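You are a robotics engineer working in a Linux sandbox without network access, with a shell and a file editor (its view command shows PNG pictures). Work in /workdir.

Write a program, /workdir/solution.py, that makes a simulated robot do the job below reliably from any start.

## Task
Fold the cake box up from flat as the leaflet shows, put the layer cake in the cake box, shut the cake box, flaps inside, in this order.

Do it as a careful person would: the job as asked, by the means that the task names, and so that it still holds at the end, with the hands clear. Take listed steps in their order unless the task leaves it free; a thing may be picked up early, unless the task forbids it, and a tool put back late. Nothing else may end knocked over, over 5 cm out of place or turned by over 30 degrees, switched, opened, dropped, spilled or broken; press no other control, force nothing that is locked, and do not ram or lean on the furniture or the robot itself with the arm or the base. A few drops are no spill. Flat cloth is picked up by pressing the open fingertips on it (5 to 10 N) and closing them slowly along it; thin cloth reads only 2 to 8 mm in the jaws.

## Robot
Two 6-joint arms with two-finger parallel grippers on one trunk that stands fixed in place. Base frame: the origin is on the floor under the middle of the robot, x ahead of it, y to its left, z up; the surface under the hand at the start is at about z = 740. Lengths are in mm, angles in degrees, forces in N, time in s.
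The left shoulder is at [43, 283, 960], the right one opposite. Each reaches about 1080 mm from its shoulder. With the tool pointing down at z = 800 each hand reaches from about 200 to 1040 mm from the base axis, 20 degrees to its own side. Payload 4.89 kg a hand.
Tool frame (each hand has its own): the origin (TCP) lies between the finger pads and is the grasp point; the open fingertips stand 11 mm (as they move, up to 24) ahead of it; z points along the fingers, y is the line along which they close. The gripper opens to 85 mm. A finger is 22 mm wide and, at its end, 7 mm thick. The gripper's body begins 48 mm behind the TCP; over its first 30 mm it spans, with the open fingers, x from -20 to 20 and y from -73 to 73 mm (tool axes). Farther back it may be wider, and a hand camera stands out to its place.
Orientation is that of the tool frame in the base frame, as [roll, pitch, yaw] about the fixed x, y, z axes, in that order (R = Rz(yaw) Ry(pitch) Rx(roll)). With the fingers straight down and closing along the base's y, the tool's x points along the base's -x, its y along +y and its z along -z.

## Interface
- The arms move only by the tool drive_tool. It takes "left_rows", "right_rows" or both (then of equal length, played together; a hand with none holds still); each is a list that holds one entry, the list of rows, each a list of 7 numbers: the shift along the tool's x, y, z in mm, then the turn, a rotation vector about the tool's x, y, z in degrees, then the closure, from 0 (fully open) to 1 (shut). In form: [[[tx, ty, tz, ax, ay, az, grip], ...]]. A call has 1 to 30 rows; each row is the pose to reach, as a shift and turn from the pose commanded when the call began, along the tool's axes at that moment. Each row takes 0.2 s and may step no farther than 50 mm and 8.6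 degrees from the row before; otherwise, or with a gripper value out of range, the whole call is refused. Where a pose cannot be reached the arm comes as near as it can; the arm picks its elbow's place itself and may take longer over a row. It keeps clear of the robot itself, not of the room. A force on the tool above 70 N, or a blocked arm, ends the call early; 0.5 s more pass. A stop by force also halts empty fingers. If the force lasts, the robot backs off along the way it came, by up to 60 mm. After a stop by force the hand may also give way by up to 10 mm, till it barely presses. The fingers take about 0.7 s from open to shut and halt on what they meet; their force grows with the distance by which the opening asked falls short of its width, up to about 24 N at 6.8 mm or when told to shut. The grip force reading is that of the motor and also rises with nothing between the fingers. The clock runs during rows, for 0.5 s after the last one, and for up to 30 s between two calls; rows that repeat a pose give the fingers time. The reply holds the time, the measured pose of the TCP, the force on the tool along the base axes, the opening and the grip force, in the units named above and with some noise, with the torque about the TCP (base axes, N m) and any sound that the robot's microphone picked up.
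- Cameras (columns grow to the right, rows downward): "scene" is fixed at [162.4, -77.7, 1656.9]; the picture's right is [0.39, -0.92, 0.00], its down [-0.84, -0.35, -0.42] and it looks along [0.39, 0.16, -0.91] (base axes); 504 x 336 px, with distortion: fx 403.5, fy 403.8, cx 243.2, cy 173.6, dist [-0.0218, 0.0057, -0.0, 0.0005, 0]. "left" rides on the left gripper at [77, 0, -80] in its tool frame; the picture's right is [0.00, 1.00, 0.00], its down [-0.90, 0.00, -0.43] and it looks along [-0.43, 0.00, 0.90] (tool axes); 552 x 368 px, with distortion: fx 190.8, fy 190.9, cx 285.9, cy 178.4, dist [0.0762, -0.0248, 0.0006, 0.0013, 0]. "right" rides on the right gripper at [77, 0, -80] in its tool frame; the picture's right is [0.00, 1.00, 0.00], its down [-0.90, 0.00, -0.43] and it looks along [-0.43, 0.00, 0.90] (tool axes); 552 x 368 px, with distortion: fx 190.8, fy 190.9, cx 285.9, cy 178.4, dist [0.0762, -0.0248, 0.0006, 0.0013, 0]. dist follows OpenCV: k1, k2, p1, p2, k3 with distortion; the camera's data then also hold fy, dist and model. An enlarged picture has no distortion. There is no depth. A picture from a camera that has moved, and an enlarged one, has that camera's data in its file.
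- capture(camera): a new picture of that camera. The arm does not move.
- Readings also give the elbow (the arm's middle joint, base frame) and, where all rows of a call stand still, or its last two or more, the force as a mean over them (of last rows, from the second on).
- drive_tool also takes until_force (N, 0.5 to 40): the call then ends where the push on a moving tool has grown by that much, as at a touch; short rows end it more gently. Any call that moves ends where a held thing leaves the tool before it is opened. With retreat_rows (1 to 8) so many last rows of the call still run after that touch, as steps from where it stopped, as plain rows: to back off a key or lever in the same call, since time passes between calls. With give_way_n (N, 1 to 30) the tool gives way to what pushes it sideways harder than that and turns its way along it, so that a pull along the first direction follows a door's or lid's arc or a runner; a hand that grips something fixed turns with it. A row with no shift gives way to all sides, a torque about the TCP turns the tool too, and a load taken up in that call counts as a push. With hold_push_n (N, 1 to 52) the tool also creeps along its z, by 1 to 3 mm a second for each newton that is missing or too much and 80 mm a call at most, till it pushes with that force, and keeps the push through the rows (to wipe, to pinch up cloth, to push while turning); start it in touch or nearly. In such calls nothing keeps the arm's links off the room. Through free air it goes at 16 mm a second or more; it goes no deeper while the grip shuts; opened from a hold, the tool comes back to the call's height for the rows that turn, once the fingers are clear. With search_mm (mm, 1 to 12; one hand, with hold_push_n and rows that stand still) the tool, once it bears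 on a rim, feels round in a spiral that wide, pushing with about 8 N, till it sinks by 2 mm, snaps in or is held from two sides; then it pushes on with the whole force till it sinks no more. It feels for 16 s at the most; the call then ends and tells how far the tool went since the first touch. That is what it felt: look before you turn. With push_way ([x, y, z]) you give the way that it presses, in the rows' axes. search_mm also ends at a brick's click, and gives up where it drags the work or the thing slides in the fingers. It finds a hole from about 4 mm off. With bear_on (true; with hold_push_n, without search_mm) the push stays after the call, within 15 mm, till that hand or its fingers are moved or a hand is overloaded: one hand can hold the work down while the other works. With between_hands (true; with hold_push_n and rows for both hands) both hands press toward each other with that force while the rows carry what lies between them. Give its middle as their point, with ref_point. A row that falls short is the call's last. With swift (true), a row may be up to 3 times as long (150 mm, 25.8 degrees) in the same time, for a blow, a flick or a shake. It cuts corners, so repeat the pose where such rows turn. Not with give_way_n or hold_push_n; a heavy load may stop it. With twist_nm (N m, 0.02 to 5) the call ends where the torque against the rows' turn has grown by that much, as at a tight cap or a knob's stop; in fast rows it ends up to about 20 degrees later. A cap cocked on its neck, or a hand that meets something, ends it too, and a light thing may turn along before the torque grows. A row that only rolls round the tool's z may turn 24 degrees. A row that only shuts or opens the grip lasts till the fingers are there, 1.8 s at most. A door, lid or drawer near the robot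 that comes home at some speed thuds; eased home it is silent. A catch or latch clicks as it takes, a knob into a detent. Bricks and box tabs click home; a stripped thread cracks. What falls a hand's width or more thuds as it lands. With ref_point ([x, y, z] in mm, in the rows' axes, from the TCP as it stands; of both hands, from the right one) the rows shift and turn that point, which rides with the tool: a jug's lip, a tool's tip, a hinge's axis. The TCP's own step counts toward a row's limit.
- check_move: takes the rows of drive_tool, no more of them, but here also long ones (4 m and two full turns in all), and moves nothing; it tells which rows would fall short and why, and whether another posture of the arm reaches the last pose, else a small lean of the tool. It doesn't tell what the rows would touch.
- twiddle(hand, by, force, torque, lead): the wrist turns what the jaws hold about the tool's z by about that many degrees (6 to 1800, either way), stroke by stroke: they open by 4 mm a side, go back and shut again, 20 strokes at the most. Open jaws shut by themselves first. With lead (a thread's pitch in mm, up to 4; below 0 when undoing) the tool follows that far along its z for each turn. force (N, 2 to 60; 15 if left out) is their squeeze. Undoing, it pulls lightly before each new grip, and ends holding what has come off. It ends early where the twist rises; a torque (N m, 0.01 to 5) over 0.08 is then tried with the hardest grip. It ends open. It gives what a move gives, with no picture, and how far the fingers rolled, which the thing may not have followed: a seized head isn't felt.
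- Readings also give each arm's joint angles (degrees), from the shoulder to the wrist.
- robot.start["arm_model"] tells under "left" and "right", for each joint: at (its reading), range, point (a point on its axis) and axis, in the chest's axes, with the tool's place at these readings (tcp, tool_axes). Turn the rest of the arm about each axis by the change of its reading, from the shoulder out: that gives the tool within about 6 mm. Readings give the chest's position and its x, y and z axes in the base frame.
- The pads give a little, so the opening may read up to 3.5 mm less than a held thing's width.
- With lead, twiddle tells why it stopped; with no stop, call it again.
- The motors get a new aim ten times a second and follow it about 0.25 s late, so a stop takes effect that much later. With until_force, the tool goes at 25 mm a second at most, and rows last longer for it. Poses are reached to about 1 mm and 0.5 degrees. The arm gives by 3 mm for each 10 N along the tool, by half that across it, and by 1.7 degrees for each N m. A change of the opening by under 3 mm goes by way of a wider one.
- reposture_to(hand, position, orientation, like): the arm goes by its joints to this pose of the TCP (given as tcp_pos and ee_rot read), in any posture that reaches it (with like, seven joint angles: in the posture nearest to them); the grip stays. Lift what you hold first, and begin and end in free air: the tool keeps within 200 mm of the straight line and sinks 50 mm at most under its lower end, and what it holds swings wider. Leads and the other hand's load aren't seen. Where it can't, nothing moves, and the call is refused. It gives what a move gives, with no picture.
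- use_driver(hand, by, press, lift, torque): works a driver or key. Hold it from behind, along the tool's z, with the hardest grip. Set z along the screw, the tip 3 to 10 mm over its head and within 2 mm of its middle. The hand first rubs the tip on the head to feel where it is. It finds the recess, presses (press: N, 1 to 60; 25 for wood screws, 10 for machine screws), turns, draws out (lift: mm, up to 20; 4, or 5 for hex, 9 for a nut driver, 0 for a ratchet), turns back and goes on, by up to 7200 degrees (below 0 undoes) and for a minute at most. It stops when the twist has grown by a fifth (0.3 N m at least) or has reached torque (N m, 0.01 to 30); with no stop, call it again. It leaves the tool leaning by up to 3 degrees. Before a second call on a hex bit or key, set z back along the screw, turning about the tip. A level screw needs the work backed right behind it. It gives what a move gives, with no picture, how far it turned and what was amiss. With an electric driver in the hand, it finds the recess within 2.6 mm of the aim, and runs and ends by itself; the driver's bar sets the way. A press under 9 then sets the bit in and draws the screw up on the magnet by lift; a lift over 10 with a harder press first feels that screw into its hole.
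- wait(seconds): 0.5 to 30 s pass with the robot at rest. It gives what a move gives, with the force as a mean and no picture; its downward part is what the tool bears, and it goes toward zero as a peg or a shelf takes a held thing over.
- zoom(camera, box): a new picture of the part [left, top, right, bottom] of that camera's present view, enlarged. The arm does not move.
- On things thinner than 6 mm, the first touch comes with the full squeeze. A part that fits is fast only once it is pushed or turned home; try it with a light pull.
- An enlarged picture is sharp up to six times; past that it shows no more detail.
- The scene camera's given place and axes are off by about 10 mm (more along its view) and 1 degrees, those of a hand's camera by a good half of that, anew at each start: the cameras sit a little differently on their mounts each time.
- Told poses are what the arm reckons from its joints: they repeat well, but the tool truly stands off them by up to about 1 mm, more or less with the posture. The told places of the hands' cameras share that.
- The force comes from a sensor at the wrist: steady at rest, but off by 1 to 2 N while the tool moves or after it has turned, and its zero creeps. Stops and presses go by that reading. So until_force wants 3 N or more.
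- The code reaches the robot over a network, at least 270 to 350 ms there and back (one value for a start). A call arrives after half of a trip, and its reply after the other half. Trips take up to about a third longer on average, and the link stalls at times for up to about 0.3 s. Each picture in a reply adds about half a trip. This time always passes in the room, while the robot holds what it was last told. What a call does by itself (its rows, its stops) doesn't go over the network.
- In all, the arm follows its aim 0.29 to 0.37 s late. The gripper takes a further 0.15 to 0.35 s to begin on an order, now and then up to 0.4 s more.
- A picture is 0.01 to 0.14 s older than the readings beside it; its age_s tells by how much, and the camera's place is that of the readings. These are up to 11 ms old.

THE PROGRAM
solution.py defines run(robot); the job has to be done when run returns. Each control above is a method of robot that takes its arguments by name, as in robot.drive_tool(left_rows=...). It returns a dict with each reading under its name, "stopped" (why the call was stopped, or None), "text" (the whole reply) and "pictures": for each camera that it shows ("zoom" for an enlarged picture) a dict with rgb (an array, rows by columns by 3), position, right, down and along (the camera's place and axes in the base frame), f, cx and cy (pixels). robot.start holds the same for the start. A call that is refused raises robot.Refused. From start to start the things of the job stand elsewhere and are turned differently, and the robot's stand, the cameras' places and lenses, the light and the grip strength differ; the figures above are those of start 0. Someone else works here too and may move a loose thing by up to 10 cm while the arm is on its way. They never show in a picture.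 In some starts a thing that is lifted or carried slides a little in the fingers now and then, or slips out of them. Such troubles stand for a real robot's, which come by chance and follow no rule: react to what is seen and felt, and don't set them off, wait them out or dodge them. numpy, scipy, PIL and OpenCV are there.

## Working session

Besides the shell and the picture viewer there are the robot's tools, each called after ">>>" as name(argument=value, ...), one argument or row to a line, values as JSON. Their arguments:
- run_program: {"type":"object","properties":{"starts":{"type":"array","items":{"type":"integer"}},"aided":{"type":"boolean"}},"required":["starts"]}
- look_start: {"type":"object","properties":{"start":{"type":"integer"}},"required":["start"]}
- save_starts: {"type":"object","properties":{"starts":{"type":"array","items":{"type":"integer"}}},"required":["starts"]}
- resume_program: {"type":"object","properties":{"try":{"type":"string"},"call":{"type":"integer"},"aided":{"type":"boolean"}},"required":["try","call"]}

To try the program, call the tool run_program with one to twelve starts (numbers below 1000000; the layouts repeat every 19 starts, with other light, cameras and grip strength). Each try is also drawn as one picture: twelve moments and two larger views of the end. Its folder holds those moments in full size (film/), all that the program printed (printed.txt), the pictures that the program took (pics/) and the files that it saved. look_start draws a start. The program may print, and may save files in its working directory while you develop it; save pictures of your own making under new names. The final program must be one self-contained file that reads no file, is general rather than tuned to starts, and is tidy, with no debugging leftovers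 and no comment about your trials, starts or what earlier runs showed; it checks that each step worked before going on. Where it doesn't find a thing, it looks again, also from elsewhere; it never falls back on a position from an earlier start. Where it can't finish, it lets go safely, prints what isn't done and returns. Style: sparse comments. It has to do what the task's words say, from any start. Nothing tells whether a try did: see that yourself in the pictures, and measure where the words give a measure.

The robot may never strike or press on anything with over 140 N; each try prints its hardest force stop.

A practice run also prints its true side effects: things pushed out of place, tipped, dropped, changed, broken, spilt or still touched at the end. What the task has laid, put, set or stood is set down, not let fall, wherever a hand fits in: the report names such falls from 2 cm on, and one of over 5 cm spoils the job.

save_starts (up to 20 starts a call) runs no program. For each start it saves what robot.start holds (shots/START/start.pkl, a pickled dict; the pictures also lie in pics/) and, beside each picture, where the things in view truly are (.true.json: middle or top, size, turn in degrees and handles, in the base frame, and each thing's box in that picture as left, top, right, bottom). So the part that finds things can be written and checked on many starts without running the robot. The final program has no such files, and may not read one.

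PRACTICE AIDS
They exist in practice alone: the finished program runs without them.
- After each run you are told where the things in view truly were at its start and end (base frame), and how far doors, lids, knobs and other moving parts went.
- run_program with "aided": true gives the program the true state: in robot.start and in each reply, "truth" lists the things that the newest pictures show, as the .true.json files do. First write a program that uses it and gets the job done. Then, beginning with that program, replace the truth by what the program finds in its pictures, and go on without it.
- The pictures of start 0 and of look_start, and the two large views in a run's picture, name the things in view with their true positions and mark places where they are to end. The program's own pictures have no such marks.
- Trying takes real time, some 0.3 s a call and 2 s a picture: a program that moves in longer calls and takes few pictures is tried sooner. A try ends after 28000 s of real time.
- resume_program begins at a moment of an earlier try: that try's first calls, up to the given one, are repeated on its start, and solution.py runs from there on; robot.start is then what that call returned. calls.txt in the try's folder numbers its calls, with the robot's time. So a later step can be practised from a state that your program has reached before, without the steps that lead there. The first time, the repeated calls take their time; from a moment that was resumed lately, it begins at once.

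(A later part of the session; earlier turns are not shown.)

>>> run_program(
  starts=[0,1,7,9,13,15,18,4],
  aided=true,
)

```text
start 0: the program ran to its end; ended at 461 s after 265 calls; force stops 0; side effects: none; picture: runs/049_start0/film.png
truly, at the start (base frame, mm): cake box middle [437.0, 150.0, 741.0], turned -40.0 degrees; layer cake middle [497.0, -134.0, 767.0], turned -42.0 degrees; cake box inside top [437.0, 151.0, 742.0], turned -40.0 degrees; cake board middle [497.0, -134.0, 746.0], turned -46.0 degrees; cake box lid middle [525.0, 256.0, 741.0], turned to 0.0 degrees (shut 90.0, open 0.0); cake box back wall middle [482.0, 204.0, 741.0], turned to 0.0 degrees (shut 90.0, open 0.0); cake box lid flap middle [566.0, 304.0, 741.0], turned to 0.0 degrees (shut 90.0, open 0.0); cake box right lid wing middle [606.0, 192.0, 741.0], turned to 0.0 degrees (shut 90.0, open 0.0); cake box left lid wing middle [449.0, 324.0, 741.0], turned to 0.0 degrees (shut 90.0, open 0.0); cake box right front ear middle [474.0, 22.0, 741.0], turned to -0.0 degrees (shut 90.0, open 0.0); cake box right side middle [522.0, 78.0, 741.0], turned to -0.0 degrees (shut 90.0, open 0.0); cake box left side middle [351.0, 223.0, 741.0], turned to -0.0 degrees (shut 90.0, open 0.0); box leaflet middle [782.0, 163.0, 873.0], turned -97.0 degrees; cake box front wall middle [391.0, 96.0, 741.0], turned to -0.0 degrees (shut 90.0, open 0.0); cake box wall top middle [376.0, 78.0, 741.0], turned to -0.0 degrees (shut 90.0, open 0.0); cake box left front ear middle [303.0, 166.0, 741.0], turned to -0.0 degrees (shut 90.0, open 0.0)
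truly, at the end (base frame, mm): cake box inside top [499.0, 134.0, 742.0], turned 107.0 degrees; cake box lid middle [495.0, 133.0, 780.0], turned to 96.3 degrees (shut 90.0, open 0.0); cake box right lid wing middle [471.0, 218.0, 765.0], turned to 87.4 degrees (shut 90.0, open 0.0); cake box left lid wing middle [522.0, 49.0, 765.0], turned to 87.4 degrees (shut 90.0, open 0.0); cake box right side middle [474.0, 222.0, 762.0], turned to 89.2 degrees (shut 90.0, open 0.0); cake box left side middle [526.0, 47.0, 762.0], turned to 89.2 degrees (shut 90.0, open 0.0); cake box wall top middle [546.0, 148.0, 783.0], turned to 89.5 degrees (shut 90.0, open 0.0); cake box back wall middle [452.0, 120.0, 762.0], turned to 87.4 degrees (shut 90.0, open 0.0); cake box inner wall middle [543.0, 148.0, 762.0], turned to 89.5 degrees (shut 90.0, open 0.0); cake box front wall middle [548.0, 149.0, 762.0], turned to 89.3 degrees (shut 90.0, open 0.0); cake board middle [497.0, -134.0, 746.0], turned -46.0 degrees; box leaflet middle [782.0, 163.0, 873.0], turned -97.0 degrees
truly, parts that move: cake box lid turns from 90 (shut) to 0 (open) degrees: 0 at the start, 0 to 122.7 on the way, 96.3 at the end; cake box back wall turns from 90 (shut) to 0 (open) degrees: 0 at the start, -1.9 to 90.6 on the way, 87.4 at the end; cake box lid flap turns from 90 (shut) to 0 (open) degrees: 0 at the start, 0 to 123.3 on the way, 83.3 at the end; cake box right lid wing turns from 90 (shut) to 0 (open) degrees: 0 at the start, 0 to 89.9 on the way, 87.4 at the end; cake box left lid wing turns from 90 (shut) to 0 (open) degrees: 0 at the start, 0 to 90.6 on the way, 87.4 at the end; cake box right front ear turns from 90 (shut) to 0 (open) degrees: -0 at the start, -42.2 to 140.5 on the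 way, 89.5 at the end; cake box right side turns from 90 (shut) to 0 (open) degrees: -0 at the start, -0 to 154.9 on the way, 89.2 at the end; cake box left side turns from 90 (shut) to 0 (open) degrees: -0 at the start, -0 to 156.7 on the way, 89.2 at the end
The box is folded up and shut, with the cake in it.

start 1: the program ran to its end; ended at 610 s after 342 calls; force stops 0; side effects: none; picture: runs/049_start1/film.png
truly, at the start (base frame, mm): cake box middle [358.0, 244.0, 741.0], turned -68.0 degrees; layer cake middle [419.0, -29.0, 767.0], turned 81.0 degrees; cake box inside top [359.0, 244.0, 742.0], turned -68.0 degrees; cake box left lid wing middle [448.0, 392.0, 741.0], turned to 0.0 degrees (shut 90.0, open 0.0); cake box lid flap middle [543.0, 321.0, 741.0], turned to 0.0 degrees (shut 90.0, open 0.0); cake box lid middle [485.0, 296.0, 741.0], turned to 0.0 degrees (shut 90.0, open 0.0); box leaflet middle [719.0, 265.0, 873.0], turned -78.0 degrees; cake box back wall middle [423.0, 271.0, 741.0], turned to 0.0 degrees (shut 90.0, open 0.0); cake board middle [419.0, -29.0, 746.0], turned 77.0 degrees; cake box left side middle [315.0, 348.0, 741.0], turned to -0.0 degrees (shut 90.0, open 0.0); cake box right lid wing middle [527.0, 203.0, 741.0], turned to 0.0 degrees (shut 90.0, open 0.0); cake box left front ear middle [247.0, 319.0, 741.0], turned to -0.0 degrees (shut 90.0, open 0.0); cake box right side middle [400.0, 140.0, 741.0], turned to -0.0 degrees (shut 90.0, open 0.0); cake box front wall middle [292.0, 217.0, 741.0], turned to -0.0 degrees (shut 90.0, open 0.0); cake box right front ear middle [332.0, 112.0, 741.0], turned to -0.0 degrees (shut 90.0, open 0.0); cake box wall top middle [271.0, 208.0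, 741.0], turned to -0.0 degrees (shut 90.0, open 0.0)
truly, at the end (base frame, mm): cake box middle [472.0, 203.0, 741.0], turned 86.0 degrees; layer cake middle [472.0, 203.0, 757.0], turned 85.0 degrees; cake box inside top [471.0, 203.0, 742.0], turned 86.0 degrees; cake box left lid wing middle [411.0, 117.0, 780.0], turned to -80.1 degrees (shut 90.0, open 0.0); cake box right lid wing middle [423.0, 297.0, 779.0], turned to -80.1 degrees (shut 90.0, open 0.0); cake box lid flap middle [478.0, 203.0, 779.0], turned to 49.5 degrees (shut 90.0, open 0.0); cake box left side middle [466.0, 112.0, 762.0], turned to 88.7 degrees (shut 90.0, open 0.0); cake box right side middle [478.0, 294.0, 762.0], turned to 88.7 degrees (shut 90.0, open 0.0); cake box wall top middle [519.0, 200.0, 783.0], turned to 86.0 degrees (shut 90.0, open 0.0); cake box lid middle [422.0, 207.0, 765.0], turned to 148.7 degrees (shut 90.0, open 0.0); cake box inner wall middle [516.0, 200.0, 763.0], turned to 93.0 degrees (shut 90.0, open 0.0); cake box front wall middle [522.0, 200.0, 762.0], turned to 89.3 degrees (shut 90.0, open 0.0); cake box back wall middle [401.0, 208.0, 742.0], turned to 4.1 degrees (shut 90.0, open 0.0); cake board middle [419.0, -29.0, 746.0], turned 77.0 degrees; box leaflet middle [719.0, 265.0, 873.0], turned -78.0 degrees
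truly, parts that move: cake box left lid wing turns from 90 (shut) to 0 (open) degrees: 0 at the start, -81 to 86.4 on the way, -80.1 at the end; cake box lid flap turns from 90 (shut) to 0 (open) degrees: 0 at the start, 0 to 122.4 on the way, 49.5 at the end; cake box lid turns from 90 (shut) to 0 (open) degrees: 0 at the start, 0 to 151 on the way, 148.7 at the end; cake box back wall turns from 90 (shut) to 0 (open) degrees: 0 at the start, -0.8 to 74.7 on the way, 4.1 at the end; cake box left side turns from 90 (shut) to 0 (open) degrees: -0 at the start, -0 to 155.2 on the way, 88.7 at the end; cake box right lid wing turns from 90 (shut) to 0 (open) degrees: 0 at the start, -80.7 to 88 on the way, -80.1 at the end; cake box left front ear turns from 90 (shut) to 0 (open) degrees: -0 at the start, -43.9 to 144.4 on the way, 89.5 at the end; cake box right side turns from 90 (shut) to 0 (open) degrees: -0 at the start, -0 to 155.5 on the way, 88.7 at the end
Not done: tucking the flaps in and what comes after it (it did not work in five attempts).

start 7: the program ran to its end; ended at 587 s after 324 calls; force stops 0; side effects: none; picture: runs/049_start7/film.png
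truly, at the start (base frame, mm): cake box middle [406.0, 194.0, 741.0], turned -108.0 degrees; layer cake middle [422.0, -131.0, 767.0], turned 176.0 degrees; cake box inside top [407.0, 193.0, 742.0], turned -108.0 degrees; cake box right lid wing middle [507.0, 52.0, 741.0], turned to 0.0 degrees (shut 90.0, open 0.0); cake board middle [422.0, -131.0, 746.0], turned 172.0 degrees; cake box lid flap middle [597.0, 131.0, 741.0], turned to 0.0 degrees (shut 90.0, open 0.0); box leaflet middle [730.0, 160.0, 873.0], turned -90.0 degrees; cake box lid middle [537.0, 151.0, 741.0], turned to 0.0 degrees (shut 90.0, open 0.0); cake box right side middle [371.0, 87.0, 741.0], turned to -0.0 degrees (shut 90.0, open 0.0); cake box back wall middle [473.0, 172.0, 741.0], turned to 0.0 degrees (shut 90.0, open 0.0); cake box left side middle [441.0, 300.0, 741.0], turned to -0.0 degrees (shut 90.0, open 0.0); cake box left lid wing middle [572.0, 247.0, 741.0], turned to 0.0 degrees (shut 90.0, open 0.0); cake box left front ear middle [371.0, 323.0, 741.0], turned to -0.0 degrees (shut 90.0, open 0.0); cake box right front ear middle [301.0, 111.0, 741.0], turned to -0.0 degrees (shut 90.0, open 0.0); cake box front wall middle [339.0, 216.0, 741.0], turned to -0.0 degrees (shut 90.0, open 0.0); cake box wall top middle [317.0, 223.0, 741.0], turned to -0.0 degrees (shut 90.0, open 0.0)
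truly, at the end (base frame, mm): cake box middle [563.0, 65.0, 741.0], turned 81.0 degrees; layer cake middle [580.0, 67.0, 757.0], turned -98.0 degrees; cake box right lid wing middle [560.0, 167.0, 788.0], turned to 36.4 degrees (shut 90.0, open 0.0); cake box lid middle [539.0, 69.0, 795.0], turned to 94.8 degrees (shut 90.0, open 0.0); cake box left lid wing middle [533.0, -19.0, 782.0], turned to 88.7 degrees (shut 90.0, open 0.0); cake box lid flap middle [595.0, 61.0, 801.0], turned to 58.7 degrees (shut 90.0, open 0.0); cake box left side middle [550.0, -24.0, 762.0], turned to 91.3 degrees (shut 90.0, open 0.0); cake box right side middle [577.0, 155.0, 762.0], turned to 91.7 degrees (shut 90.0, open 0.0); cake box wall top middle [610.0, 58.0, 783.0], turned to 93.4 degrees (shut 90.0, open 0.0); box leaflet middle [730.0, 160.0, 873.0], turned -90.0 degrees; cake box back wall middle [505.0, 74.0, 760.0], turned to 64.2 degrees (shut 90.0, open 0.0); cake box inner wall middle [608.0, 59.0, 762.0], turned to 85.6 degrees (shut 90.0, open 0.0); cake box front wall middle [613.0, 58.0, 762.0], turned to 89.3 degrees (shut 90.0, open 0.0); cake board middle [422.0, -131.0, 746.0], turned 172.0 degrees
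truly, parts that move: cake box right lid wing turns from 90 (shut) to 0 (open) degrees: 0 at the start, 0 to 87.8 on the way, 36.4 at the end; cake box lid flap turns from 90 (shut) to 0 (open) degrees: 0 at the start, 0 to 125.6 on the way, 58.7 at the end; cake box lid turns from 90 (shut) to 0 (open) degrees: 0 at the start, 0 to 97.8 on the way, 94.8 at the end; cake box right side turns from 90 (shut) to 0 (open) degrees: -0 at the start, -0 to 157.1 on the way, 91.7 at the end; cake box back wall turns from 90 (shut) to 0 (open) degrees: 0 at the start, -2.3 to 92.1 on the way, 64.2 at the end; cake box left side turns from 90 (shut) to 0 (open) degrees: -0 at the start, -0 to 158.2 on the way, 91.3 at the end; cake box left lid wing turns from 90 (shut) to 0 (open) degrees: 0 at the start, 0 to 101.3 on the way, 88.7 at the end; cake box left front ear turns from 90 (shut) to 0 (open) degrees: -0 at the start, -55.2 to 145.4 on the way, 89.6 at the end
Not done: tucking the flaps in and what comes after it (it did not work in five attempts).

start 9: the program ran to its end; ended at 547 s after 311 calls; force stops 0; side effects: none; picture: runs/049_start9/film.png
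truly, at the start (base frame, mm): cake box middle [369.0, 84.0, 741.0], turned -12.0 degrees; layer cake middle [384.0, -264.0, 767.0], turned -54.0 degrees; cake box inside top [369.0, 85.0, 742.0], turned -12.0 degrees; box leaflet middle [659.0, 187.0, 873.0], turned -92.0 degrees; cake box right lid wing middle [499.0, 199.0, 741.0], turned to 0.0 degrees (shut 90.0, open 0.0); cake box right side middle [478.0, 60.0, 741.0], turned to -0.0 degrees (shut 90.0, open 0.0); cake box lid middle [398.0, 218.0, 741.0], turned to 0.0 degrees (shut 90.0, open 0.0); cake box back wall middle [384.0, 153.0, 741.0], turned to 0.0 degrees (shut 90.0, open 0.0); cake box lid flap middle [411.0, 280.0, 741.0], turned to 0.0 degrees (shut 90.0, open 0.0); cake box right front ear middle [462.0, -13.0, 741.0], turned to -0.0 degrees (shut 90.0, open 0.0); cake box front wall middle [354.0, 15.0, 741.0], turned to -0.0 degrees (shut 90.0, open 0.0); cake board middle [384.0, -264.0, 746.0], turned -58.0 degrees; cake box left lid wing middle [298.0, 243.0, 741.0], turned to 0.0 degrees (shut 90.0, open 0.0); cake box wall top middle [349.0, -8.0, 741.0], turned to -0.0 degrees (shut 90.0, open 0.0); cake box inner wall middle [344.0, -31.0, 741.0], turned to -0.0 degrees (shut 90.0, open 0.0); cake box left side middle [259.0, 108.0, 741.0], turned to -0.0 degrees (shut 90.0, open 0.0)
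truly, at the end (base frame, mm): cake box middle [433.0, 54.0, 741.0], turned 108.0 degrees; layer cake middle [434.0, 57.0, 757.0], turned -72.0 degrees; cake box inside top [432.0, 54.0, 742.0], turned 108.0 degrees; cake box left lid wing middle [408.0, -49.0, 780.0], turned to -79.5 degrees (shut 90.0, open 0.0); cake box right lid wing middle [353.0, 123.0, 780.0], turned to -79.5 degrees (shut 90.0, open 0.0); cake box lid flap middle [439.0, 56.0, 780.0], turned to 50.5 degrees (shut 90.0, open 0.0); cake box left side middle [461.0, -33.0, 762.0], turned to 88.7 degrees (shut 90.0, open 0.0); cake box right side middle [405.0, 141.0, 762.0], turned to 88.7 degrees (shut 90.0, open 0.0); cake box wall top middle [478.0, 69.0, 783.0], turned to 85.3 degrees (shut 90.0, open 0.0); cake box lid middle [385.0, 39.0, 766.0], turned to 147.8 degrees (shut 90.0, open 0.0); cake box inner wall middle [475.0, 68.0, 763.0], turned to 93.7 degrees (shut 90.0, open 0.0); cake box front wall middle [480.0, 69.0, 762.0], turned to 89.3 degrees (shut 90.0, open 0.0); cake box back wall middle [366.0, 32.0, 743.0], turned to 5.1 degrees (shut 90.0, open 0.0); box leaflet middle [661.0, 188.0, 873.0], turned -91.0 degrees; cake board middle [384.0, -264.0, 746.0], turned -58.0 degrees
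truly, parts that move: cake box right lid wing turns from 90 (shut) to 0 (open) degrees: 0 at the start, -80.9 to 89.2 on the way, -79.5 at the end; cake box right side turns from 90 (shut) to 0 (open) degrees: -0 at the start, -0 to 157.6 on the way, 88.7 at the end; cake box lid turns from 90 (shut) to 0 (open) degrees: 0 at the start, 0 to 152 on the way, 147.8 at the end; cake box back wall turns from 90 (shut) to 0 (open) degrees: 0 at the start, -0.6 to 74 on the way, 5.1 at the end; cake box lid flap turns from 90 (shut) to 0 (open) degrees: 0 at the start, 0 to 125.3 on the way, 50.5 at the end; cake box right front ear turns from 90 (shut) to 0 (open) degrees: -0 at the start, -52.6 to 142 on the way, 89.9 at the end; cake box front wall turns from 90 (shut) to 0 (open) degrees: -0 at the start, -0 to 90.6 on the way, 89.3 at the end; cake box left lid wing turns from 90 (shut) to 0 (open) degrees: 0 at the start, -80.9 to 87.8 on the way, -79.5 at the end
Not done: tucking the flaps in and what comes after it (it did not work in five attempts).

start 13: the program ran to its end; ended at 179 s after 112 calls; force stops 1, the hardest at 70 N; side effects: none; picture: runs/049_start13/film.png
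truly, at the start (base frame, mm): cake box middle [779.0, 71.0, 741.0], turned -141.0 degrees; layer cake middle [625.0, -81.0, 767.0], turned -49.0 degrees; cake box inside top [780.0, 70.0, 742.0], turned -141.0 degrees; cake box inner wall middle [706.0, 162.0, 741.0], turned to -0.0 degrees (shut 90.0, open 0.0); cake box wall top middle [720.0, 144.0, 741.0], turned to -0.0 degrees (shut 90.0, open 0.0); cake box left front ear middle [819.0, 199.0, 741.0], turned to -0.0 degrees (shut 90.0, open 0.0); cake board middle [625.0, -81.0, 746.0], turned -53.0 degrees; cake box front wall middle [735.0, 126.0, 741.0], turned to -0.0 degrees (shut 90.0, open 0.0); cake box left side middle [866.0, 142.0, 741.0], turned to -0.0 degrees (shut 90.0, open 0.0); cake box right front ear middle [646.0, 59.0, 741.0], turned to -0.0 degrees (shut 90.0, open 0.0); cake box right side middle [692.0, 1.0, 741.0], turned to -0.0 degrees (shut 90.0, open 0.0); cake box right lid wing middle [788.0, -102.0, 741.0], turned to 0.0 degrees (shut 90.0, open 0.0); cake box back wall middle [824.0, 16.0, 741.0], turned to 0.0 degrees (shut 90.0, open 0.0); cake box lid middle [866.0, -36.0, 741.0], turned to 0.0 degrees (shut 90.0, open 0.0)
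truly, at the end (base frame, mm): cake box middle [782.0, 72.0, 741.0], turned -141.0 degrees; layer cake middle [639.0, -72.0, 767.0], turned -50.0 degrees; cake box inside top [782.0, 71.0, 742.0], turned -141.0 degrees; cake box right lid wing middle [790.0, -101.0, 741.0], turned to -0.0 degrees (shut 90.0, open 0.0); cake box left side middle [869.0, 143.0, 741.0], turned to 0.1 degrees (shut 90.0, open 0.0); cake box front wall middle [737.0, 127.0, 741.0], turned to 0.0 degrees (shut 90.0, open 0.0); cake box lid middle [868.0, -35.0, 741.0], turned to -0.1 degrees (shut 90.0, open 0.0); cake box left front ear middle [822.0, 200.0, 741.0], turned to 0.0 degrees (shut 90.0, open 0.0); cake box back wall middle [826.0, 17.0, 741.0], turned to 0.0 degrees (shut 90.0, open 0.0); cake box wall top middle [722.0, 146.0, 741.0], turned to -0.0 degrees (shut 90.0, open 0.0); cake box inner wall middle [708.0, 163.0, 741.0], turned to -0.0 degrees (shut 90.0, open 0.0); cake box lid flap middle [908.0, -84.0, 741.0], turned to -0.0 degrees (shut 90.0, open 0.0); box leaflet middle [1044.0, -116.0, 873.0], turned -136.0 degrees; cake box right side middle [694.0, 2.0, 741.0], turned to 0.0 degrees (shut 90.0, open 0.0); cake board middle [639.0, -72.0, 746.0], turned -54.0 degrees; cake box left lid wing middle [950.0, 28.0, 741.0], turned to 0.0 degrees (shut 90.0, open 0.0)
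truly, parts that move: cake box inner wall turns from 90 (shut) to 0 (open) degrees: -0 at the start, -0 to -0 on the way, -0 at the end; cake box wall top turns from 90 (shut) to 0 (open) degrees: -0 at the start, -0 to -0 on the way, -0 at the end; cake box left front ear turns from 90 (shut) to 0 (open) degrees: -0 at the start, -0 to -0 on the way, 0 at the end; cake box front wall turns from 90 (shut) to 0 (open) degrees: -0 at the start, -0 to -0 on the way, 0 at the end; cake box left side turns from 90 (shut) to 0 (open) degrees: -0 at the start, -0 to 0.1 on the way, 0.1 at the end; cake box right front ear turns from 90 (shut) to 0 (open) degrees: -0 at the start, -0 to -0 on the way, -0 at the end; cake box right side turns from 90 (shut) to 0 (open) degrees: -0 at the start, -0 to -0 on the way, 0 at the end; cake box right lid wing turns from 90 (shut) to 0 (open) degrees: 0 at the start, 0 to 0 on the way, -0 at the end
folding up a side: the finger did not catch the card's edge
folding up a side: the finger did not catch the card's edge
folding up a side: the finger did not catch the card's edge
folding up a side: stopped in row 2 (right hand): the force on the tool passed its limit at 70 N (the readings are from after the stop); the commanded pose is now the measured one
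Not done: folding up a side and what comes after it (it did not work in five attempts).

start 15: the program ran to its end; ended at 551 s after 315 calls; force stops 0; side effects: none; picture: runs/049_start15/film.png
truly, at the start (base frame, mm): cake box middle [801.0, 126.0, 741.0], turned -23.0 degrees; layer cake middle [673.0, -141.0, 767.0], turned -156.0 degrees; cake box inside top [802.0, 127.0, 742.0], turned -23.0 degrees; cake board middle [673.0, -141.0, 746.0], turned -160.0 degrees; cake box inner wall middle [756.0, 18.0, 741.0], turned to -0.0 degrees (shut 90.0, open 0.0); cake box left side middle [698.0, 169.0, 741.0], turned to -0.0 degrees (shut 90.0, open 0.0); cake box left lid wing middle [760.0, 295.0, 741.0], turned to 0.0 degrees (shut 90.0, open 0.0); cake box wall top middle [765.0, 39.0, 741.0], turned to -0.0 degrees (shut 90.0, open 0.0); cake box left front ear middle [670.0, 100.0, 741.0], turned to -0.0 degrees (shut 90.0, open 0.0); cake box front wall middle [774.0, 60.0, 741.0], turned to -0.0 degrees (shut 90.0, open 0.0); cake box back wall middle [828.0, 191.0, 741.0], turned to 0.0 degrees (shut 90.0, open 0.0)
truly, at the end (base frame, mm): cake box inside top [715.0, 132.0, 742.0], turned 108.0 degrees; cake box lid middle [710.0, 131.0, 780.0], turned to 97.5 degrees (shut 90.0, open 0.0); cake box left lid wing middle [739.0, 47.0, 764.0], turned to 87.4 degrees (shut 90.0, open 0.0); cake box right lid wing middle [685.0, 215.0, 765.0], turned to 87.4 degrees (shut 90.0, open 0.0); cake box left side middle [744.0, 46.0, 762.0], turned to 89.2 degrees (shut 90.0, open 0.0); cake box right side middle [688.0, 220.0, 762.0], turned to 89.2 degrees (shut 90.0, open 0.0); cake box wall top middle [761.0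, 147.0, 783.0], turned to 89.8 degrees (shut 90.0, open 0.0); cake box back wall middle [667.0, 117.0, 762.0], turned to 86.3 degrees (shut 90.0, open 0.0); cake box inner wall middle [759.0, 146.0, 762.0], turned to 89.8 degrees (shut 90.0, open 0.0); cake box front wall middle [763.0, 148.0, 762.0], turned to 89.3 degrees (shut 90.0, open 0.0); cake board middle [673.0, -141.0, 746.0], turned -160.0 degrees
truly, parts that move: cake box inner wall turns from 90 (shut) to 0 (open) degrees: -0 at the start, -0 to 149.1 on the way, 89.8 at the end; cake box left side turns from 90 (shut) to 0 (open) degrees: -0 at the start, -0 to 156.2 on the way, 89.2 at the end; cake box left lid wing turns from 90 (shut) to 0 (open) degrees: 0 at the start, 0 to 88.7 on the way, 87.4 at the end; cake box wall top turns from 90 (shut) to 0 (open) degrees: -0 at the start, -0 to 91.2 on the way, 89.8 at the end; cake box left front ear turns from 90 (shut) to 0 (open) degrees: -0 at the start, -48.2 to 148.3 on the way, 89.5 at the end; cake box front wall turns from 90 (shut) to 0 (open) degrees: -0 at the start, -0.2 to 91 on the way, 89.3 at the end; cake box back wall turns from 90 (shut) to 0 (open) degrees: 0 at the start, -1.8 to 90.5 on the way, 86.3 at the end; cake box lid turns from 90 (shut) to 0 (open) degrees: 0 at the start, -0.6 to 125.5 on the way, 97.5 at the end
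The box is folded up and shut, with the cake in it.

start 18: the program ran to its end; ended at 603 s after 343 calls; force stops 0; side effects: none; picture: runs/049_start18/film.png
truly, at the start (base frame, mm): cake box middle [515.0, 159.0, 741.0], turned 94.0 degrees; layer cake middle [536.0, -103.0, 767.0], turned 105.0 degrees; cake box inside top [514.0, 159.0, 742.0], turned 94.0 degrees; cake board middle [536.0, -103.0, 746.0], turned 101.0 degrees; cake box left side middle [524.0, 47.0, 741.0], turned to -0.0 degrees (shut 90.0, open 0.0); cake box left front ear middle [598.0, 53.0, 741.0], turned to -0.0 degrees (shut 90.0, open 0.0); cake box right front ear middle [580.0, 276.0, 741.0], turned to -0.0 degrees (shut 90.0, open 0.0); cake box right side middle [506.0, 271.0, 741.0], turned to -0.0 degrees (shut 90.0, open 0.0); cake box left lid wing middle [383.0, 46.0, 741.0], turned to 0.0 degrees (shut 90.0, open 0.0); box leaflet middle [830.0, 229.0, 873.0], turned -84.0 degrees; cake box front wall middle [586.0, 164.0, 741.0], turned to -0.0 degrees (shut 90.0, open 0.0); cake box wall top middle [609.0, 166.0, 741.0], turned to -0.0 degrees (shut 90.0, open 0.0); cake box inner wall middle [632.0, 168.0, 741.0], turned to -0.0 degrees (shut 90.0, open 0.0); cake box back wall middle [445.0, 153.0, 741.0], turned to 0.0 degrees (shut 90.0, open 0.0); cake box right lid wing middle [367.0, 250.0, 741.0], turned to 0.0 degrees (shut 90.0, open 0.0); cake box lid middle [378.0, 148.0, 741.0], turned to 0.0 degrees (shut 90.0, open 0.0)
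truly, at the end (base frame, mm): cake box middle [588.0, 192.0, 741.0], turned 98.0 degrees; layer cake middle [584.0, 191.0, 757.0], turned 97.0 degrees; cake box lid flap middle [591.0, 193.0, 829.0], turned to 64.1 degrees (shut 90.0, open 0.0); cake box left lid wing middle [558.0, 85.0, 805.0], turned to -0.2 degrees (shut 90.0, open 0.0); cake box right lid wing middle [543.0, 275.0, 794.0], turned to 87.1 degrees (shut 90.0, open 0.0); cake box lid middle [542.0, 186.0, 803.0], turned to 89.8 degrees (shut 90.0, open 0.0); cake box left side middle [600.0, 102.0, 762.0], turned to 88.7 degrees (shut 90.0, open 0.0); cake box right side middle [575.0, 283.0, 762.0], turned to 89.6 degrees (shut 90.0, open 0.0); cake box wall top middle [635.0, 199.0, 783.0], turned to 85.6 degrees (shut 90.0, open 0.0); cake box back wall middle [524.0, 184.0, 756.0], turned to 46.0 degrees (shut 90.0, open 0.0); cake box inner wall middle [632.0, 198.0, 763.0], turned to 93.4 degrees (shut 90.0, open 0.0); cake box front wall middle [637.0, 199.0, 762.0], turned to 89.3 degrees (shut 90.0, open 0.0); cake board middle [536.0, -103.0, 746.0], turned 101.0 degrees; box leaflet middle [830.0, 229.0, 873.0], turned -84.0 degrees
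truly, parts that move: cake box left side turns from 90 (shut) to 0 (open) degrees: -0 at the start, -0 to 156.1 on the way, 88.7 at the end; cake box left front ear turns from 90 (shut) to 0 (open) degrees: -0 at the start, -47.3 to 147 on the way, 89.9 at the end; cake box right front ear turns from 90 (shut) to 0 (open) degrees: -0 at the start, -48.9 to 144.4 on the way, 89.6 at the end; cake box right side turns from 90 (shut) to 0 (open) degrees: -0 at the start, -0 to 156.5 on the way, 89.6 at the end; cake box left lid wing turns from 90 (shut) to 0 (open) degrees: 0 at the start, -22.1 to 87.6 on the way, -0.2 at the end; cake box front wall turns from 90 (shut) to 0 (open) degrees: -0 at the start, -0.2 to 90.7 on the way, 89.3 at the end; cake box wall top turns from 90 (shut) to 0 (open) degrees: -0 at the start, -0.5 to 88.9 on the way, 85.6 at the end; cake box inner wall turns from 90 (shut) to 0 (open) degrees: -0 at the start, -0 to 149.2 on the way, 93.4 at the end
putting the cake in: the box is no longer where it was
Not done: tucking the flaps in and what comes after it (it did not work in five attempts).

start 4: the program ran to its end; ended at 519 s after 308 calls; force stops 0; side effects: none; picture: runs/049_start4/film.png
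truly, at the start (base frame, mm): cake box middle [503.0, 224.0, 741.0], turned -149.0 degrees; layer cake middle [541.0, -186.0, 767.0], turned 53.0 degrees; cake box inside top [504.0, 223.0, 742.0], turned -149.0 degrees; cake board middle [541.0, -186.0, 746.0], turned 49.0 degrees; cake box left front ear middle [560.0, 346.0, 741.0], turned to -0.0 degrees (shut 90.0, open 0.0); box leaflet middle [802.0, 284.0, 873.0], turned -88.0 degrees; cake box left side middle [599.0, 282.0, 741.0], turned to -0.0 degrees (shut 90.0, open 0.0); cake box right lid wing middle [488.0, 51.0, 741.0], turned to 0.0 degrees (shut 90.0, open 0.0); cake box inner wall middle [442.0, 324.0, 741.0], turned to -0.0 degrees (shut 90.0, open 0.0); cake box lid flap middle [607.0, 53.0, 741.0], turned to 0.0 degrees (shut 90.0, open 0.0); cake box wall top middle [454.0, 305.0, 741.0], turned to -0.0 degrees (shut 90.0, open 0.0); cake box front wall middle [466.0, 285.0, 741.0], turned to -0.0 degrees (shut 90.0, open 0.0); cake box lid middle [574.0, 107.0, 741.0], turned to 0.0 degrees (shut 90.0, open 0.0); cake box back wall middle [540.0, 164.0, 741.0], turned to 0.0 degrees (shut 90.0, open 0.0); cake box left lid wing middle [664.0, 157.0, 741.0], turned to 0.0 degrees (shut 90.0, open 0.0); cake box right front ear middle [369.0, 230.0, 741.0], turned to -0.0 degrees (shut 90.0, open 0.0)
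truly, at the end (base frame, mm): cake box middle [521.0, 89.0, 741.0], turned 109.0 degrees; layer cake middle [523.0, 91.0, 757.0], turned 109.0 degrees; cake box inside top [520.0, 88.0, 742.0], turned 109.0 degrees; cake box left lid wing middle [497.0, -14.0, 778.0], turned to -81.2 degrees (shut 90.0, open 0.0); cake box right lid wing middle [440.0, 156.0, 778.0], turned to -81.2 degrees (shut 90.0, open 0.0); cake box lid flap middle [526.0, 91.0, 779.0], turned to 48.3 degrees (shut 90.0, open 0.0); cake box left side middle [550.0, 2.0, 762.0], turned to 88.9 degrees (shut 90.0, open 0.0); cake box right side middle [492.0, 175.0, 762.0], turned to 88.9 degrees (shut 90.0, open 0.0); cake box wall top middle [566.0, 104.0, 783.0], turned to 88.7 degrees (shut 90.0, open 0.0); cake box lid middle [473.0, 73.0, 763.0], turned to 150.8 degrees (shut 90.0, open 0.0); cake box inner wall middle [563.0, 103.0, 762.0], turned to 90.3 degrees (shut 90.0, open 0.0); cake box front wall middle [568.0, 105.0, 762.0], turned to 89.3 degrees (shut 90.0, open 0.0); cake box back wall middle [454.0, 66.0, 741.0], turned to 1.3 degrees (shut 90.0, open 0.0); cake board middle [541.0, -186.0, 746.0], turned 49.0 degrees; box leaflet middle [802.0, 284.0, 873.0], turned -88.0 degrees
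truly, parts that move: cake box left front ear turns from 90 (shut) to 0 (open) degrees: -0 at the start, -47.5 to 148.8 on the way, 89.5 at the end; cake box left side turns from 90 (shut) to 0 (open) degrees: -0 at the start, -0 to 156.3 on the way, 88.9 at the end; cake box right lid wing turns from 90 (shut) to 0 (open) degrees: 0 at the start, -81.4 to 88 on the way, -81.2 at the end; cake box inner wall turns from 90 (shut) to 0 (open) degrees: -0 at the start, -0 to 150.7 on the way, 90.3 at the end; cake box lid flap turns from 90 (shut) to 0 (open) degrees: 0 at the start, 0 to 123.7 on the way, 48.3 at the end; cake box wall top turns from 90 (shut) to 0 (open) degrees: -0 at the start, -0 to 90.8 on the way, 88.7 at the end; cake box front wall turns from 90 (shut) to 0 (open) degrees: -0 at the start, -0.1 to 90.6 on the way, 89.3 at the end; cake box lid turns from 90 (shut) to 0 (open) degrees: 0 at the start, 0 to 151.8 on the way, 150.8 at the end
Not done: tucking the flaps in and what comes after it (it did not work in five attempts).
```

```bash
cd /workdir && for s in 0 1; do echo == $s; awk '/put_cake/{f=1} f' runs/049_start$s/log.txt | cut -c1-260 | head -70; done
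```

```text
== 0
put_cake [] #196
    cake [498.5 -136.5 138.0] err[2.8 -0.8 -0.0]
    glance l err[0.2 -0.8 0.6] sh0.96 n168
    glance l err[0.3 -0.9 0.6] sh0.95 n142
    set down: width 51.9 grip 9.6
      #209 stop: stopped in row 9 (right hand): the force on the tool changed by as much as was asked; the commanded pose now l
    down at 6.8 [742.0, 772.0]
  look #213 t363 [503.6 135.2 105.4] err[-0.9 -0.4 0.4] sh0.98 w+=47/44 w-=49/44 flap=63/63
    cake in True err[-1.6 -1.0 1.0] [5.5 4.7 0.0]
crease_lid [] #213
    glance lr err[-1.7 0.3 0.5] sh0.89 n297
    glance r err[3.6 -4.3 0.4] sh0.83 n107
    catch off 2.0 d -2.2 z -1.0 f[-2.6 13.0 5.8]
  look #233 t400 [505.5 135.7 105.6] err[-0.4 -0.4 -0.4] sh0.99 w+=35/34 w-=35/34 flap=63/64 back=41/36 lid=34/41
tuck_lid [] #233
    glance lr err[-0.2 1.5 -0.2] sh0.93 n425
    guide (56, 44, 68, 69, 0.6) l[-0.9 1.3 0.8] r[-0.7 0.3 0.4] err[-0.2 1.5 -0.2] back=50 lid=52 w+=34 w-=34 flap=64
    guide (56, 44, 68, 44) l[2.0 0.2 0.6] r[-2.9 -0.8 1.2] err[-0.2 1.5 -0.2] back=49 lid=52 w+=90 w-=91 flap=64
    guide (52, 95, 47.5, 44) l[0.5 -1.0 0.6] r[-3.8 -0.9 2.8] err[-0.2 1.5 -0.2] back=40 lid=103 w+=90 w-=90 flap=64
    guide (52, 95, 47.5, 57) l[-0.9 -0.2 0.5] r[0.1 -0.7 1.2] err[1.0 2.2 -0.2] back=42 lid=102 w+=87 w-=87 flap=64
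    guide (52, 118, 48, 58) l[0.1 -0.1 2.2] r[-0.8 -1.1 1.9] err[1.0 2.2 -0.2] back=46 lid=121 w+=87 w-=87 flap=64
    guide (52, 118, 48, 58, 1, -15) l[-0.1 -0.6 0.3] r[-1.2 -1.2 0.5] err[1.0 2.2 -0.2] back=46 lid=121 w+=87 w-=87 flap=64
  look #246 t424 [505.7 134.6 106.0] err[-0.3 0.4 -0.0] sh0.97 w+=88/87 w-=88/87 flap=63/64 back=44/46 lid=121/121
push_home [] #246
    glance lr err[-0.7 -0.3 0.0] sh0.95 n419
    go left tip[31.1 -19.7 50.6] l[0.2 -0.4 -1.0] r[0.2 -1.6 -6.6] err[-0.7 -0.3 0.0] back=46 lid=121 w+=87 w-=87 flap=64
    glance r err[-0.9 -0.1 0.1] sh0.93 n117
    go right tip[-7.7 102.0 13.8] l[-3.5 -9.7 23.9] r[0.8 -1.4 -6.7] err[-1.2 -1.0 0.1] back=58 lid=122 w+=88 w-=88 flap=53
    go right tip[-7.9 63.9 32.0] l[-2.8 -10.9 24.2] r[-2.4 3.9 0.5] err[-1.2 -1.0 0.1] back=88 lid=96 w+=87 w-=87 flap=84
    go right tip[-7.7 62.4 31.8] l[-2.7 -10.4 24.0] r[-2.9 5.0 0.4] err[-1.2 -1.0 0.1] back=90 lid=94 w+=87 w-=87 flap=86
    go right tip[-7.7 62.2 31.8] l[-2.9 -10.3 24.1] r[-3.3 8.1 0.8] err[-1.2 -1.0 0.1] back=90 lid=94 w+=87 w-=87 flap=86
    go right tip[-7.7 62.1 31.9] l[-2.8 -10.4 24.2] r[-1.5 11.5 1.7] err[-1.2 -1.0 0.1] back=90 lid=93 w+=87 w-=87 flap=87
    go right tip[-8.2 61.9 31.9] l[-2.7 -10.5 24.0] r[-2.2 14.3 2.2] err[-1.2 -1.0 0.1] back=91 lid=93 w+=87 w-=87 flap=87
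    go right tip[-7.8 80.2 31.9] l[-1.9 -8.5 25.3] r[-0.7 -0.2 -0.6] err[-1.2 -1.0 0.1] back=88 lid=96 w+=87 w-=87 flap=84
  look #264 t458 [500.1 134.4 106.8] err[-0.7 0.1 -0.2] sh0.98 w+=88/87 w-=88/87 flap=90/83 back=86/87 lid=92/96
PRINT The box is folded up and shut, with the cake in it.
end #265 t461 s+=89 s-=89 e+=90 e-=90 front=89 ridge=90 inner=90 back=87 lid=96 w+=87 w-=87 flap=83
== 1
put_cake [] #237
    cake [418.9 -26.0 80.1] err[3.0 0.5 -0.9]
    glance l err[2.6 -0.1 -0.1] sh0.97 n174
    glance l err[2.4 0.8 -0.0] sh0.92 n149
    set down: width 52.1 grip 7.7
      #250 stop: stopped in row 8 (right hand): the force on the tool changed by as much as was asked; the commanded pose now l
    down at 9.6 [742.0, 772.0]
  look #254 t441 [485.9 185.5 80.7] err[1.4 0.4 -0.3] sh0.91 ridge=92/86 inner=87/93 w+=47/44 w-=47/43 flap=64/63
    cake in True err[4.4 0.8 -1.0] [3.3 4.6 0.0]
crease_lid [] #254
    glance lr err[2.0 0.7 -0.1] sh0.96 n313
    glance r err[2.5 1.2 -0.2] sh0.99 n125
    catch off -0.6 d -2.2 z -0.3 f[-0.4 6.5 2.8]
  look #273 t478 [485.0 185.0 81.7] err[1.0 0.1 -0.3] sh0.99 ridge=92/86 inner=87/93 w+=36/34 w-=34/33 flap=64/64 back=34/32 lid=40/43
tuck_lid [] #273
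    glance lr err[1.5 1.6 0.4] sh0.86 n441
    guide (56, 44, 68, 69, 0.6) l[-0.4 0.4 -0.3] r[-0.2 0.8 2.1] err[1.5 1.6 0.4] back=20 lid=86 w+=34 w-=33 flap=64
    guide (56, 44, 68, 44) l[1.6 0.3 1.2] r[-1.5 -0.1 0.2] err[-1.7 2.1 1.4] back=17 lid=89 w+=62 w-=46 flap=64
    guide (52, 95, 47.5, 44) l[8.3 -0.8 13.0] r[-2.2 -0.9 10.6] err[-1.5 1.2 1.4] lid=131 w+=56 w-=55 flap=63
    guide (52, 95, 47.5, 57) l[-0.8 -0.8 1.5] r[0.1 0.2 -0.2] err[-0.4 0.3 0.4] back=7 lid=128 w+=45 w-=44 flap=63
    guide (52, 118, 48, 58) l[3.2 14.0 38.3] r[-8.8 12.8 31.6] err[-0.6 2.3 0.4] back=8 lid=129 w+=41 w-=41 flap=63
    guide (52, 118, 48, 58, 1, -15) l[2.0 1.9 5.3] r[-1.7 2.8 4.9] err[-0.8 3.3 0.4] back=8 lid=129 w+=41 w-=40 flap=63
  look #288 t506 [485.0 192.0 80.6] err[1.0 0.1 -0.4] sh0.79 ridge=92/86 inner=87/93 w+=35/41 w-=51/41 flap=66/64 back=15/12 lid=72/75
tuck_lid [] #288
    glance lr err[1.0 2.7 0.5] sh0.96 n465
    guide (56, 44, 68, 69, 0.6) l[-0.4 0.4 -0.3] r[-0.1 0.6 -0.1] err[1.0 2.7 0.5] back=11 lid=89 w+=41 w-=41 flap=64
    guide (56, 44, 68, 44) l[0.5 -0.0 0.6] r[-0.2 -0.2 -0.9] err[2.2 1.8 -0.5] back=10 lid=89 w+=41 w-=41 flap=66
    guide (52, 95, 47.5, 44) l[-1.5 -4.0 14.3] r[0.2 0.4 3.3] err[0.3 -10.5 -3.5] lid=135 w+=10 w-=10 flap=64
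    guide (52, 95, 47.5, 57) l[-6.3 -1.3 11.0] r[-0.0 0.2 -0.6] err[-6.7 -10.1 -3.5] lid=136 w+=3 w-=3 flap=64
    guide (52, 118, 48, 58) l[0.2 0.1 3.1] r[-0.2 -0.1 -0.1] err[-9.0 -11.0 -5.5] back=1 lid=151 w+=-80 w-=-80 flap=49
    guide (52, 118, 48, 58, 1, -15) l[-0.1 -0.1 0.0] r[-0.3 -0.6 -1.1] err[-9.0 -11.0 -5.5] back=2 lid=150 w+=-80 w-=-80 flap=49
  look #301 t532 [471.7 203.4 86.2] err[1.3 0.4 -0.8] sh0.85 ridge=92/86 inner=87/93 w+=88/-80 w-=88/-80 flap=93/49 back=-1/2 lid=114/150
tuck_lid [] #301
    glance lr err[1.5 3.5 -0.4] sh0.89 n529
    guide (56, 44, 68, 69, 0.6) l[0.3 0.0 -0.3] r[-0.2 0.4 -0.5] err[1.5 3.5 -0.4] back=2 lid=150 w+=-80 w-=-80 flap=49
    guide (56, 44, 68, 44) l[-0.6 -0.2 0.9] r[-0.4 -0.1 -0.9] err[1.5 3.5 -0.4] back=2 lid=150 w+=-80 w-=-80 flap=49
    guide (52, 95, 47.5, 44) l[-0.2 -0.2 0.9] r[-0.9 -0.3 0.6] err[1.4 3.5 0.6] back=2 lid=151 w+=-81 w-=-81 flap=48
    guide (52, 95, 47.5, 57) l[-0.7 -0.7 0.7] r[-0.1 -0.3 -0.8] err[1.4 3.5 0.6] back=2 lid=150 w+=-80 w-=-80 flap=49
    guide (52, 118, 48, 58) l[-0.1 -0.3 1.0] r[-0.2 -0.1 -0.5] err[1.4 3.5 0.6] back=2 lid=150 w+=-80 w-=-80 flap=49
    guide (52, 118, 48, 58, 1, -15) l[-0.1 -0.1 0.0] r[0.0 0.0 -1.3] err[1.4 3.5 0.6] back=2 lid=150 w+=-80 w-=-80 flap=49
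  look #314 t556 [471.5 203.4 86.1] err[1.4 0.6 0.1] sh0.85 ridge=92/86 inner=87/93 w+=86/-80 w-=88/-80 flap=97/49 back=1/2 lid=112/150
tuck_lid [] #314
    glance lr err[1.8 4.0 0.5] sh0.90 n528
    guide (56, 44, 68, 69, 0.6) l[0.3 0.9 -0.1] r[0.3 0.5 -0.4] err[1.8 4.0 0.5] back=2 lid=150 w+=-80 w-=-80 flap=49
    guide (56, 44, 68, 44) l[0.3 0.1 0.8] r[-0.7 -0.0 -0.8] err[1.8 4.0 0.5] back=2 lid=150 w+=-80 w-=-80 flap=49
    guide (52, 95, 47.5, 44) l[-0.2 -0.0 0.6] r[-0.7 -0.4 0.2] err[0.8 3.9 0.5] back=2 lid=150 w+=-81 w-=-81 flap=48
    guide (52, 95, 47.5, 57) l[-0.4 -0.0 1.1] r[0.4 0.1 -0.9] err[0.8 3.9 0.5] back=3 lid=150 w+=-80 w-=-80 flap=49
    guide (52, 118, 48, 58) l[-0.1 -0.3 0.7] r[-0.5 0.1 -0.4] err[0.8 3.9 0.5] back=3 lid=150 w+=-80 w-=-80 flap=49
    guide (52, 118, 48, 58, 1, -15) l[0.5 -0.4 0.5] r[-0.0 0.1 -1.4] err[0.8 3.9 0.5] back=3 lid=150 w+=-80 w-=-80 flap=49
  look #327 t580 [471.5 204.3 86.0] err[1.2 0.6 -0.0] sh0.84 ridge=92/86 inner=87/93 w+=87/-80 w-=87/-80 flap=100/49 back=2/3 lid=112/150
tuck_lid [] #327
    glance lr err[1.4 4.0 0.3] sh0.90 n534
    guide (56, 44, 68, 69, 0.6) l[-0.8 1.0 -0.2] r[-0.0 0.2 -0.3] err[1.4 4.0 0.3] back=3 lid=150 w+=-80 w-=-80 flap=49
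    guide (56, 44, 68, 44) l[-0.1 0.9 0.8] r[-0.4 -0.5 -0.9] err[1.4 4.0 0.3] back=3 lid=150 w+=-80 w-=-80 flap=49
    guide (52, 95, 47.5, 44) l[-0.1 0.3 0.5] r[-1.0 -1.1 1.0] err[1.4 4.0 0.3] back=3 lid=150 w+=-81 w-=-81 flap=47
    guide (52, 95, 47.5, 57) l[-0.7 0.6 0.0] r[0.0 -0.3 -0.8] err[1.4 4.0 0.3] back=3 lid=150 w+=-80 w-=-80 flap=48
    guide (52, 118, 48, 58) l[-1.1 0.9 0.7] r[-0.2 -0.2 -0.8] err[1.4 4.0 0.3] back=4 lid=149 w+=-80 w-=-80 flap=50
    guide (52, 118, 48, 58, 1, -15) l[-0.4 0.4 0.2] r[-0.2 -0.2 -1.4] err[1.4 4.0 0.3] back=4 lid=149 w+=-80 w-=-80 flap=50
  look #340 t605 [471.2 204.7 85.9] err[1.7 0.9 -0.1] sh0.84 ridge=92/86 inner=87/93 w+=87/-80 w-=86/-80 flap=101/50 back=4/4 lid=110/149
PRINT Not done: tucking the flaps in and what comes after it (it did not work in five attempts).
end #342 t610 s+=89 s-=89 e+=90 e-=90 front=89 ridge=86 inner=93 back=4 lid=149 w+=-80 w-=-80 flap=50
```

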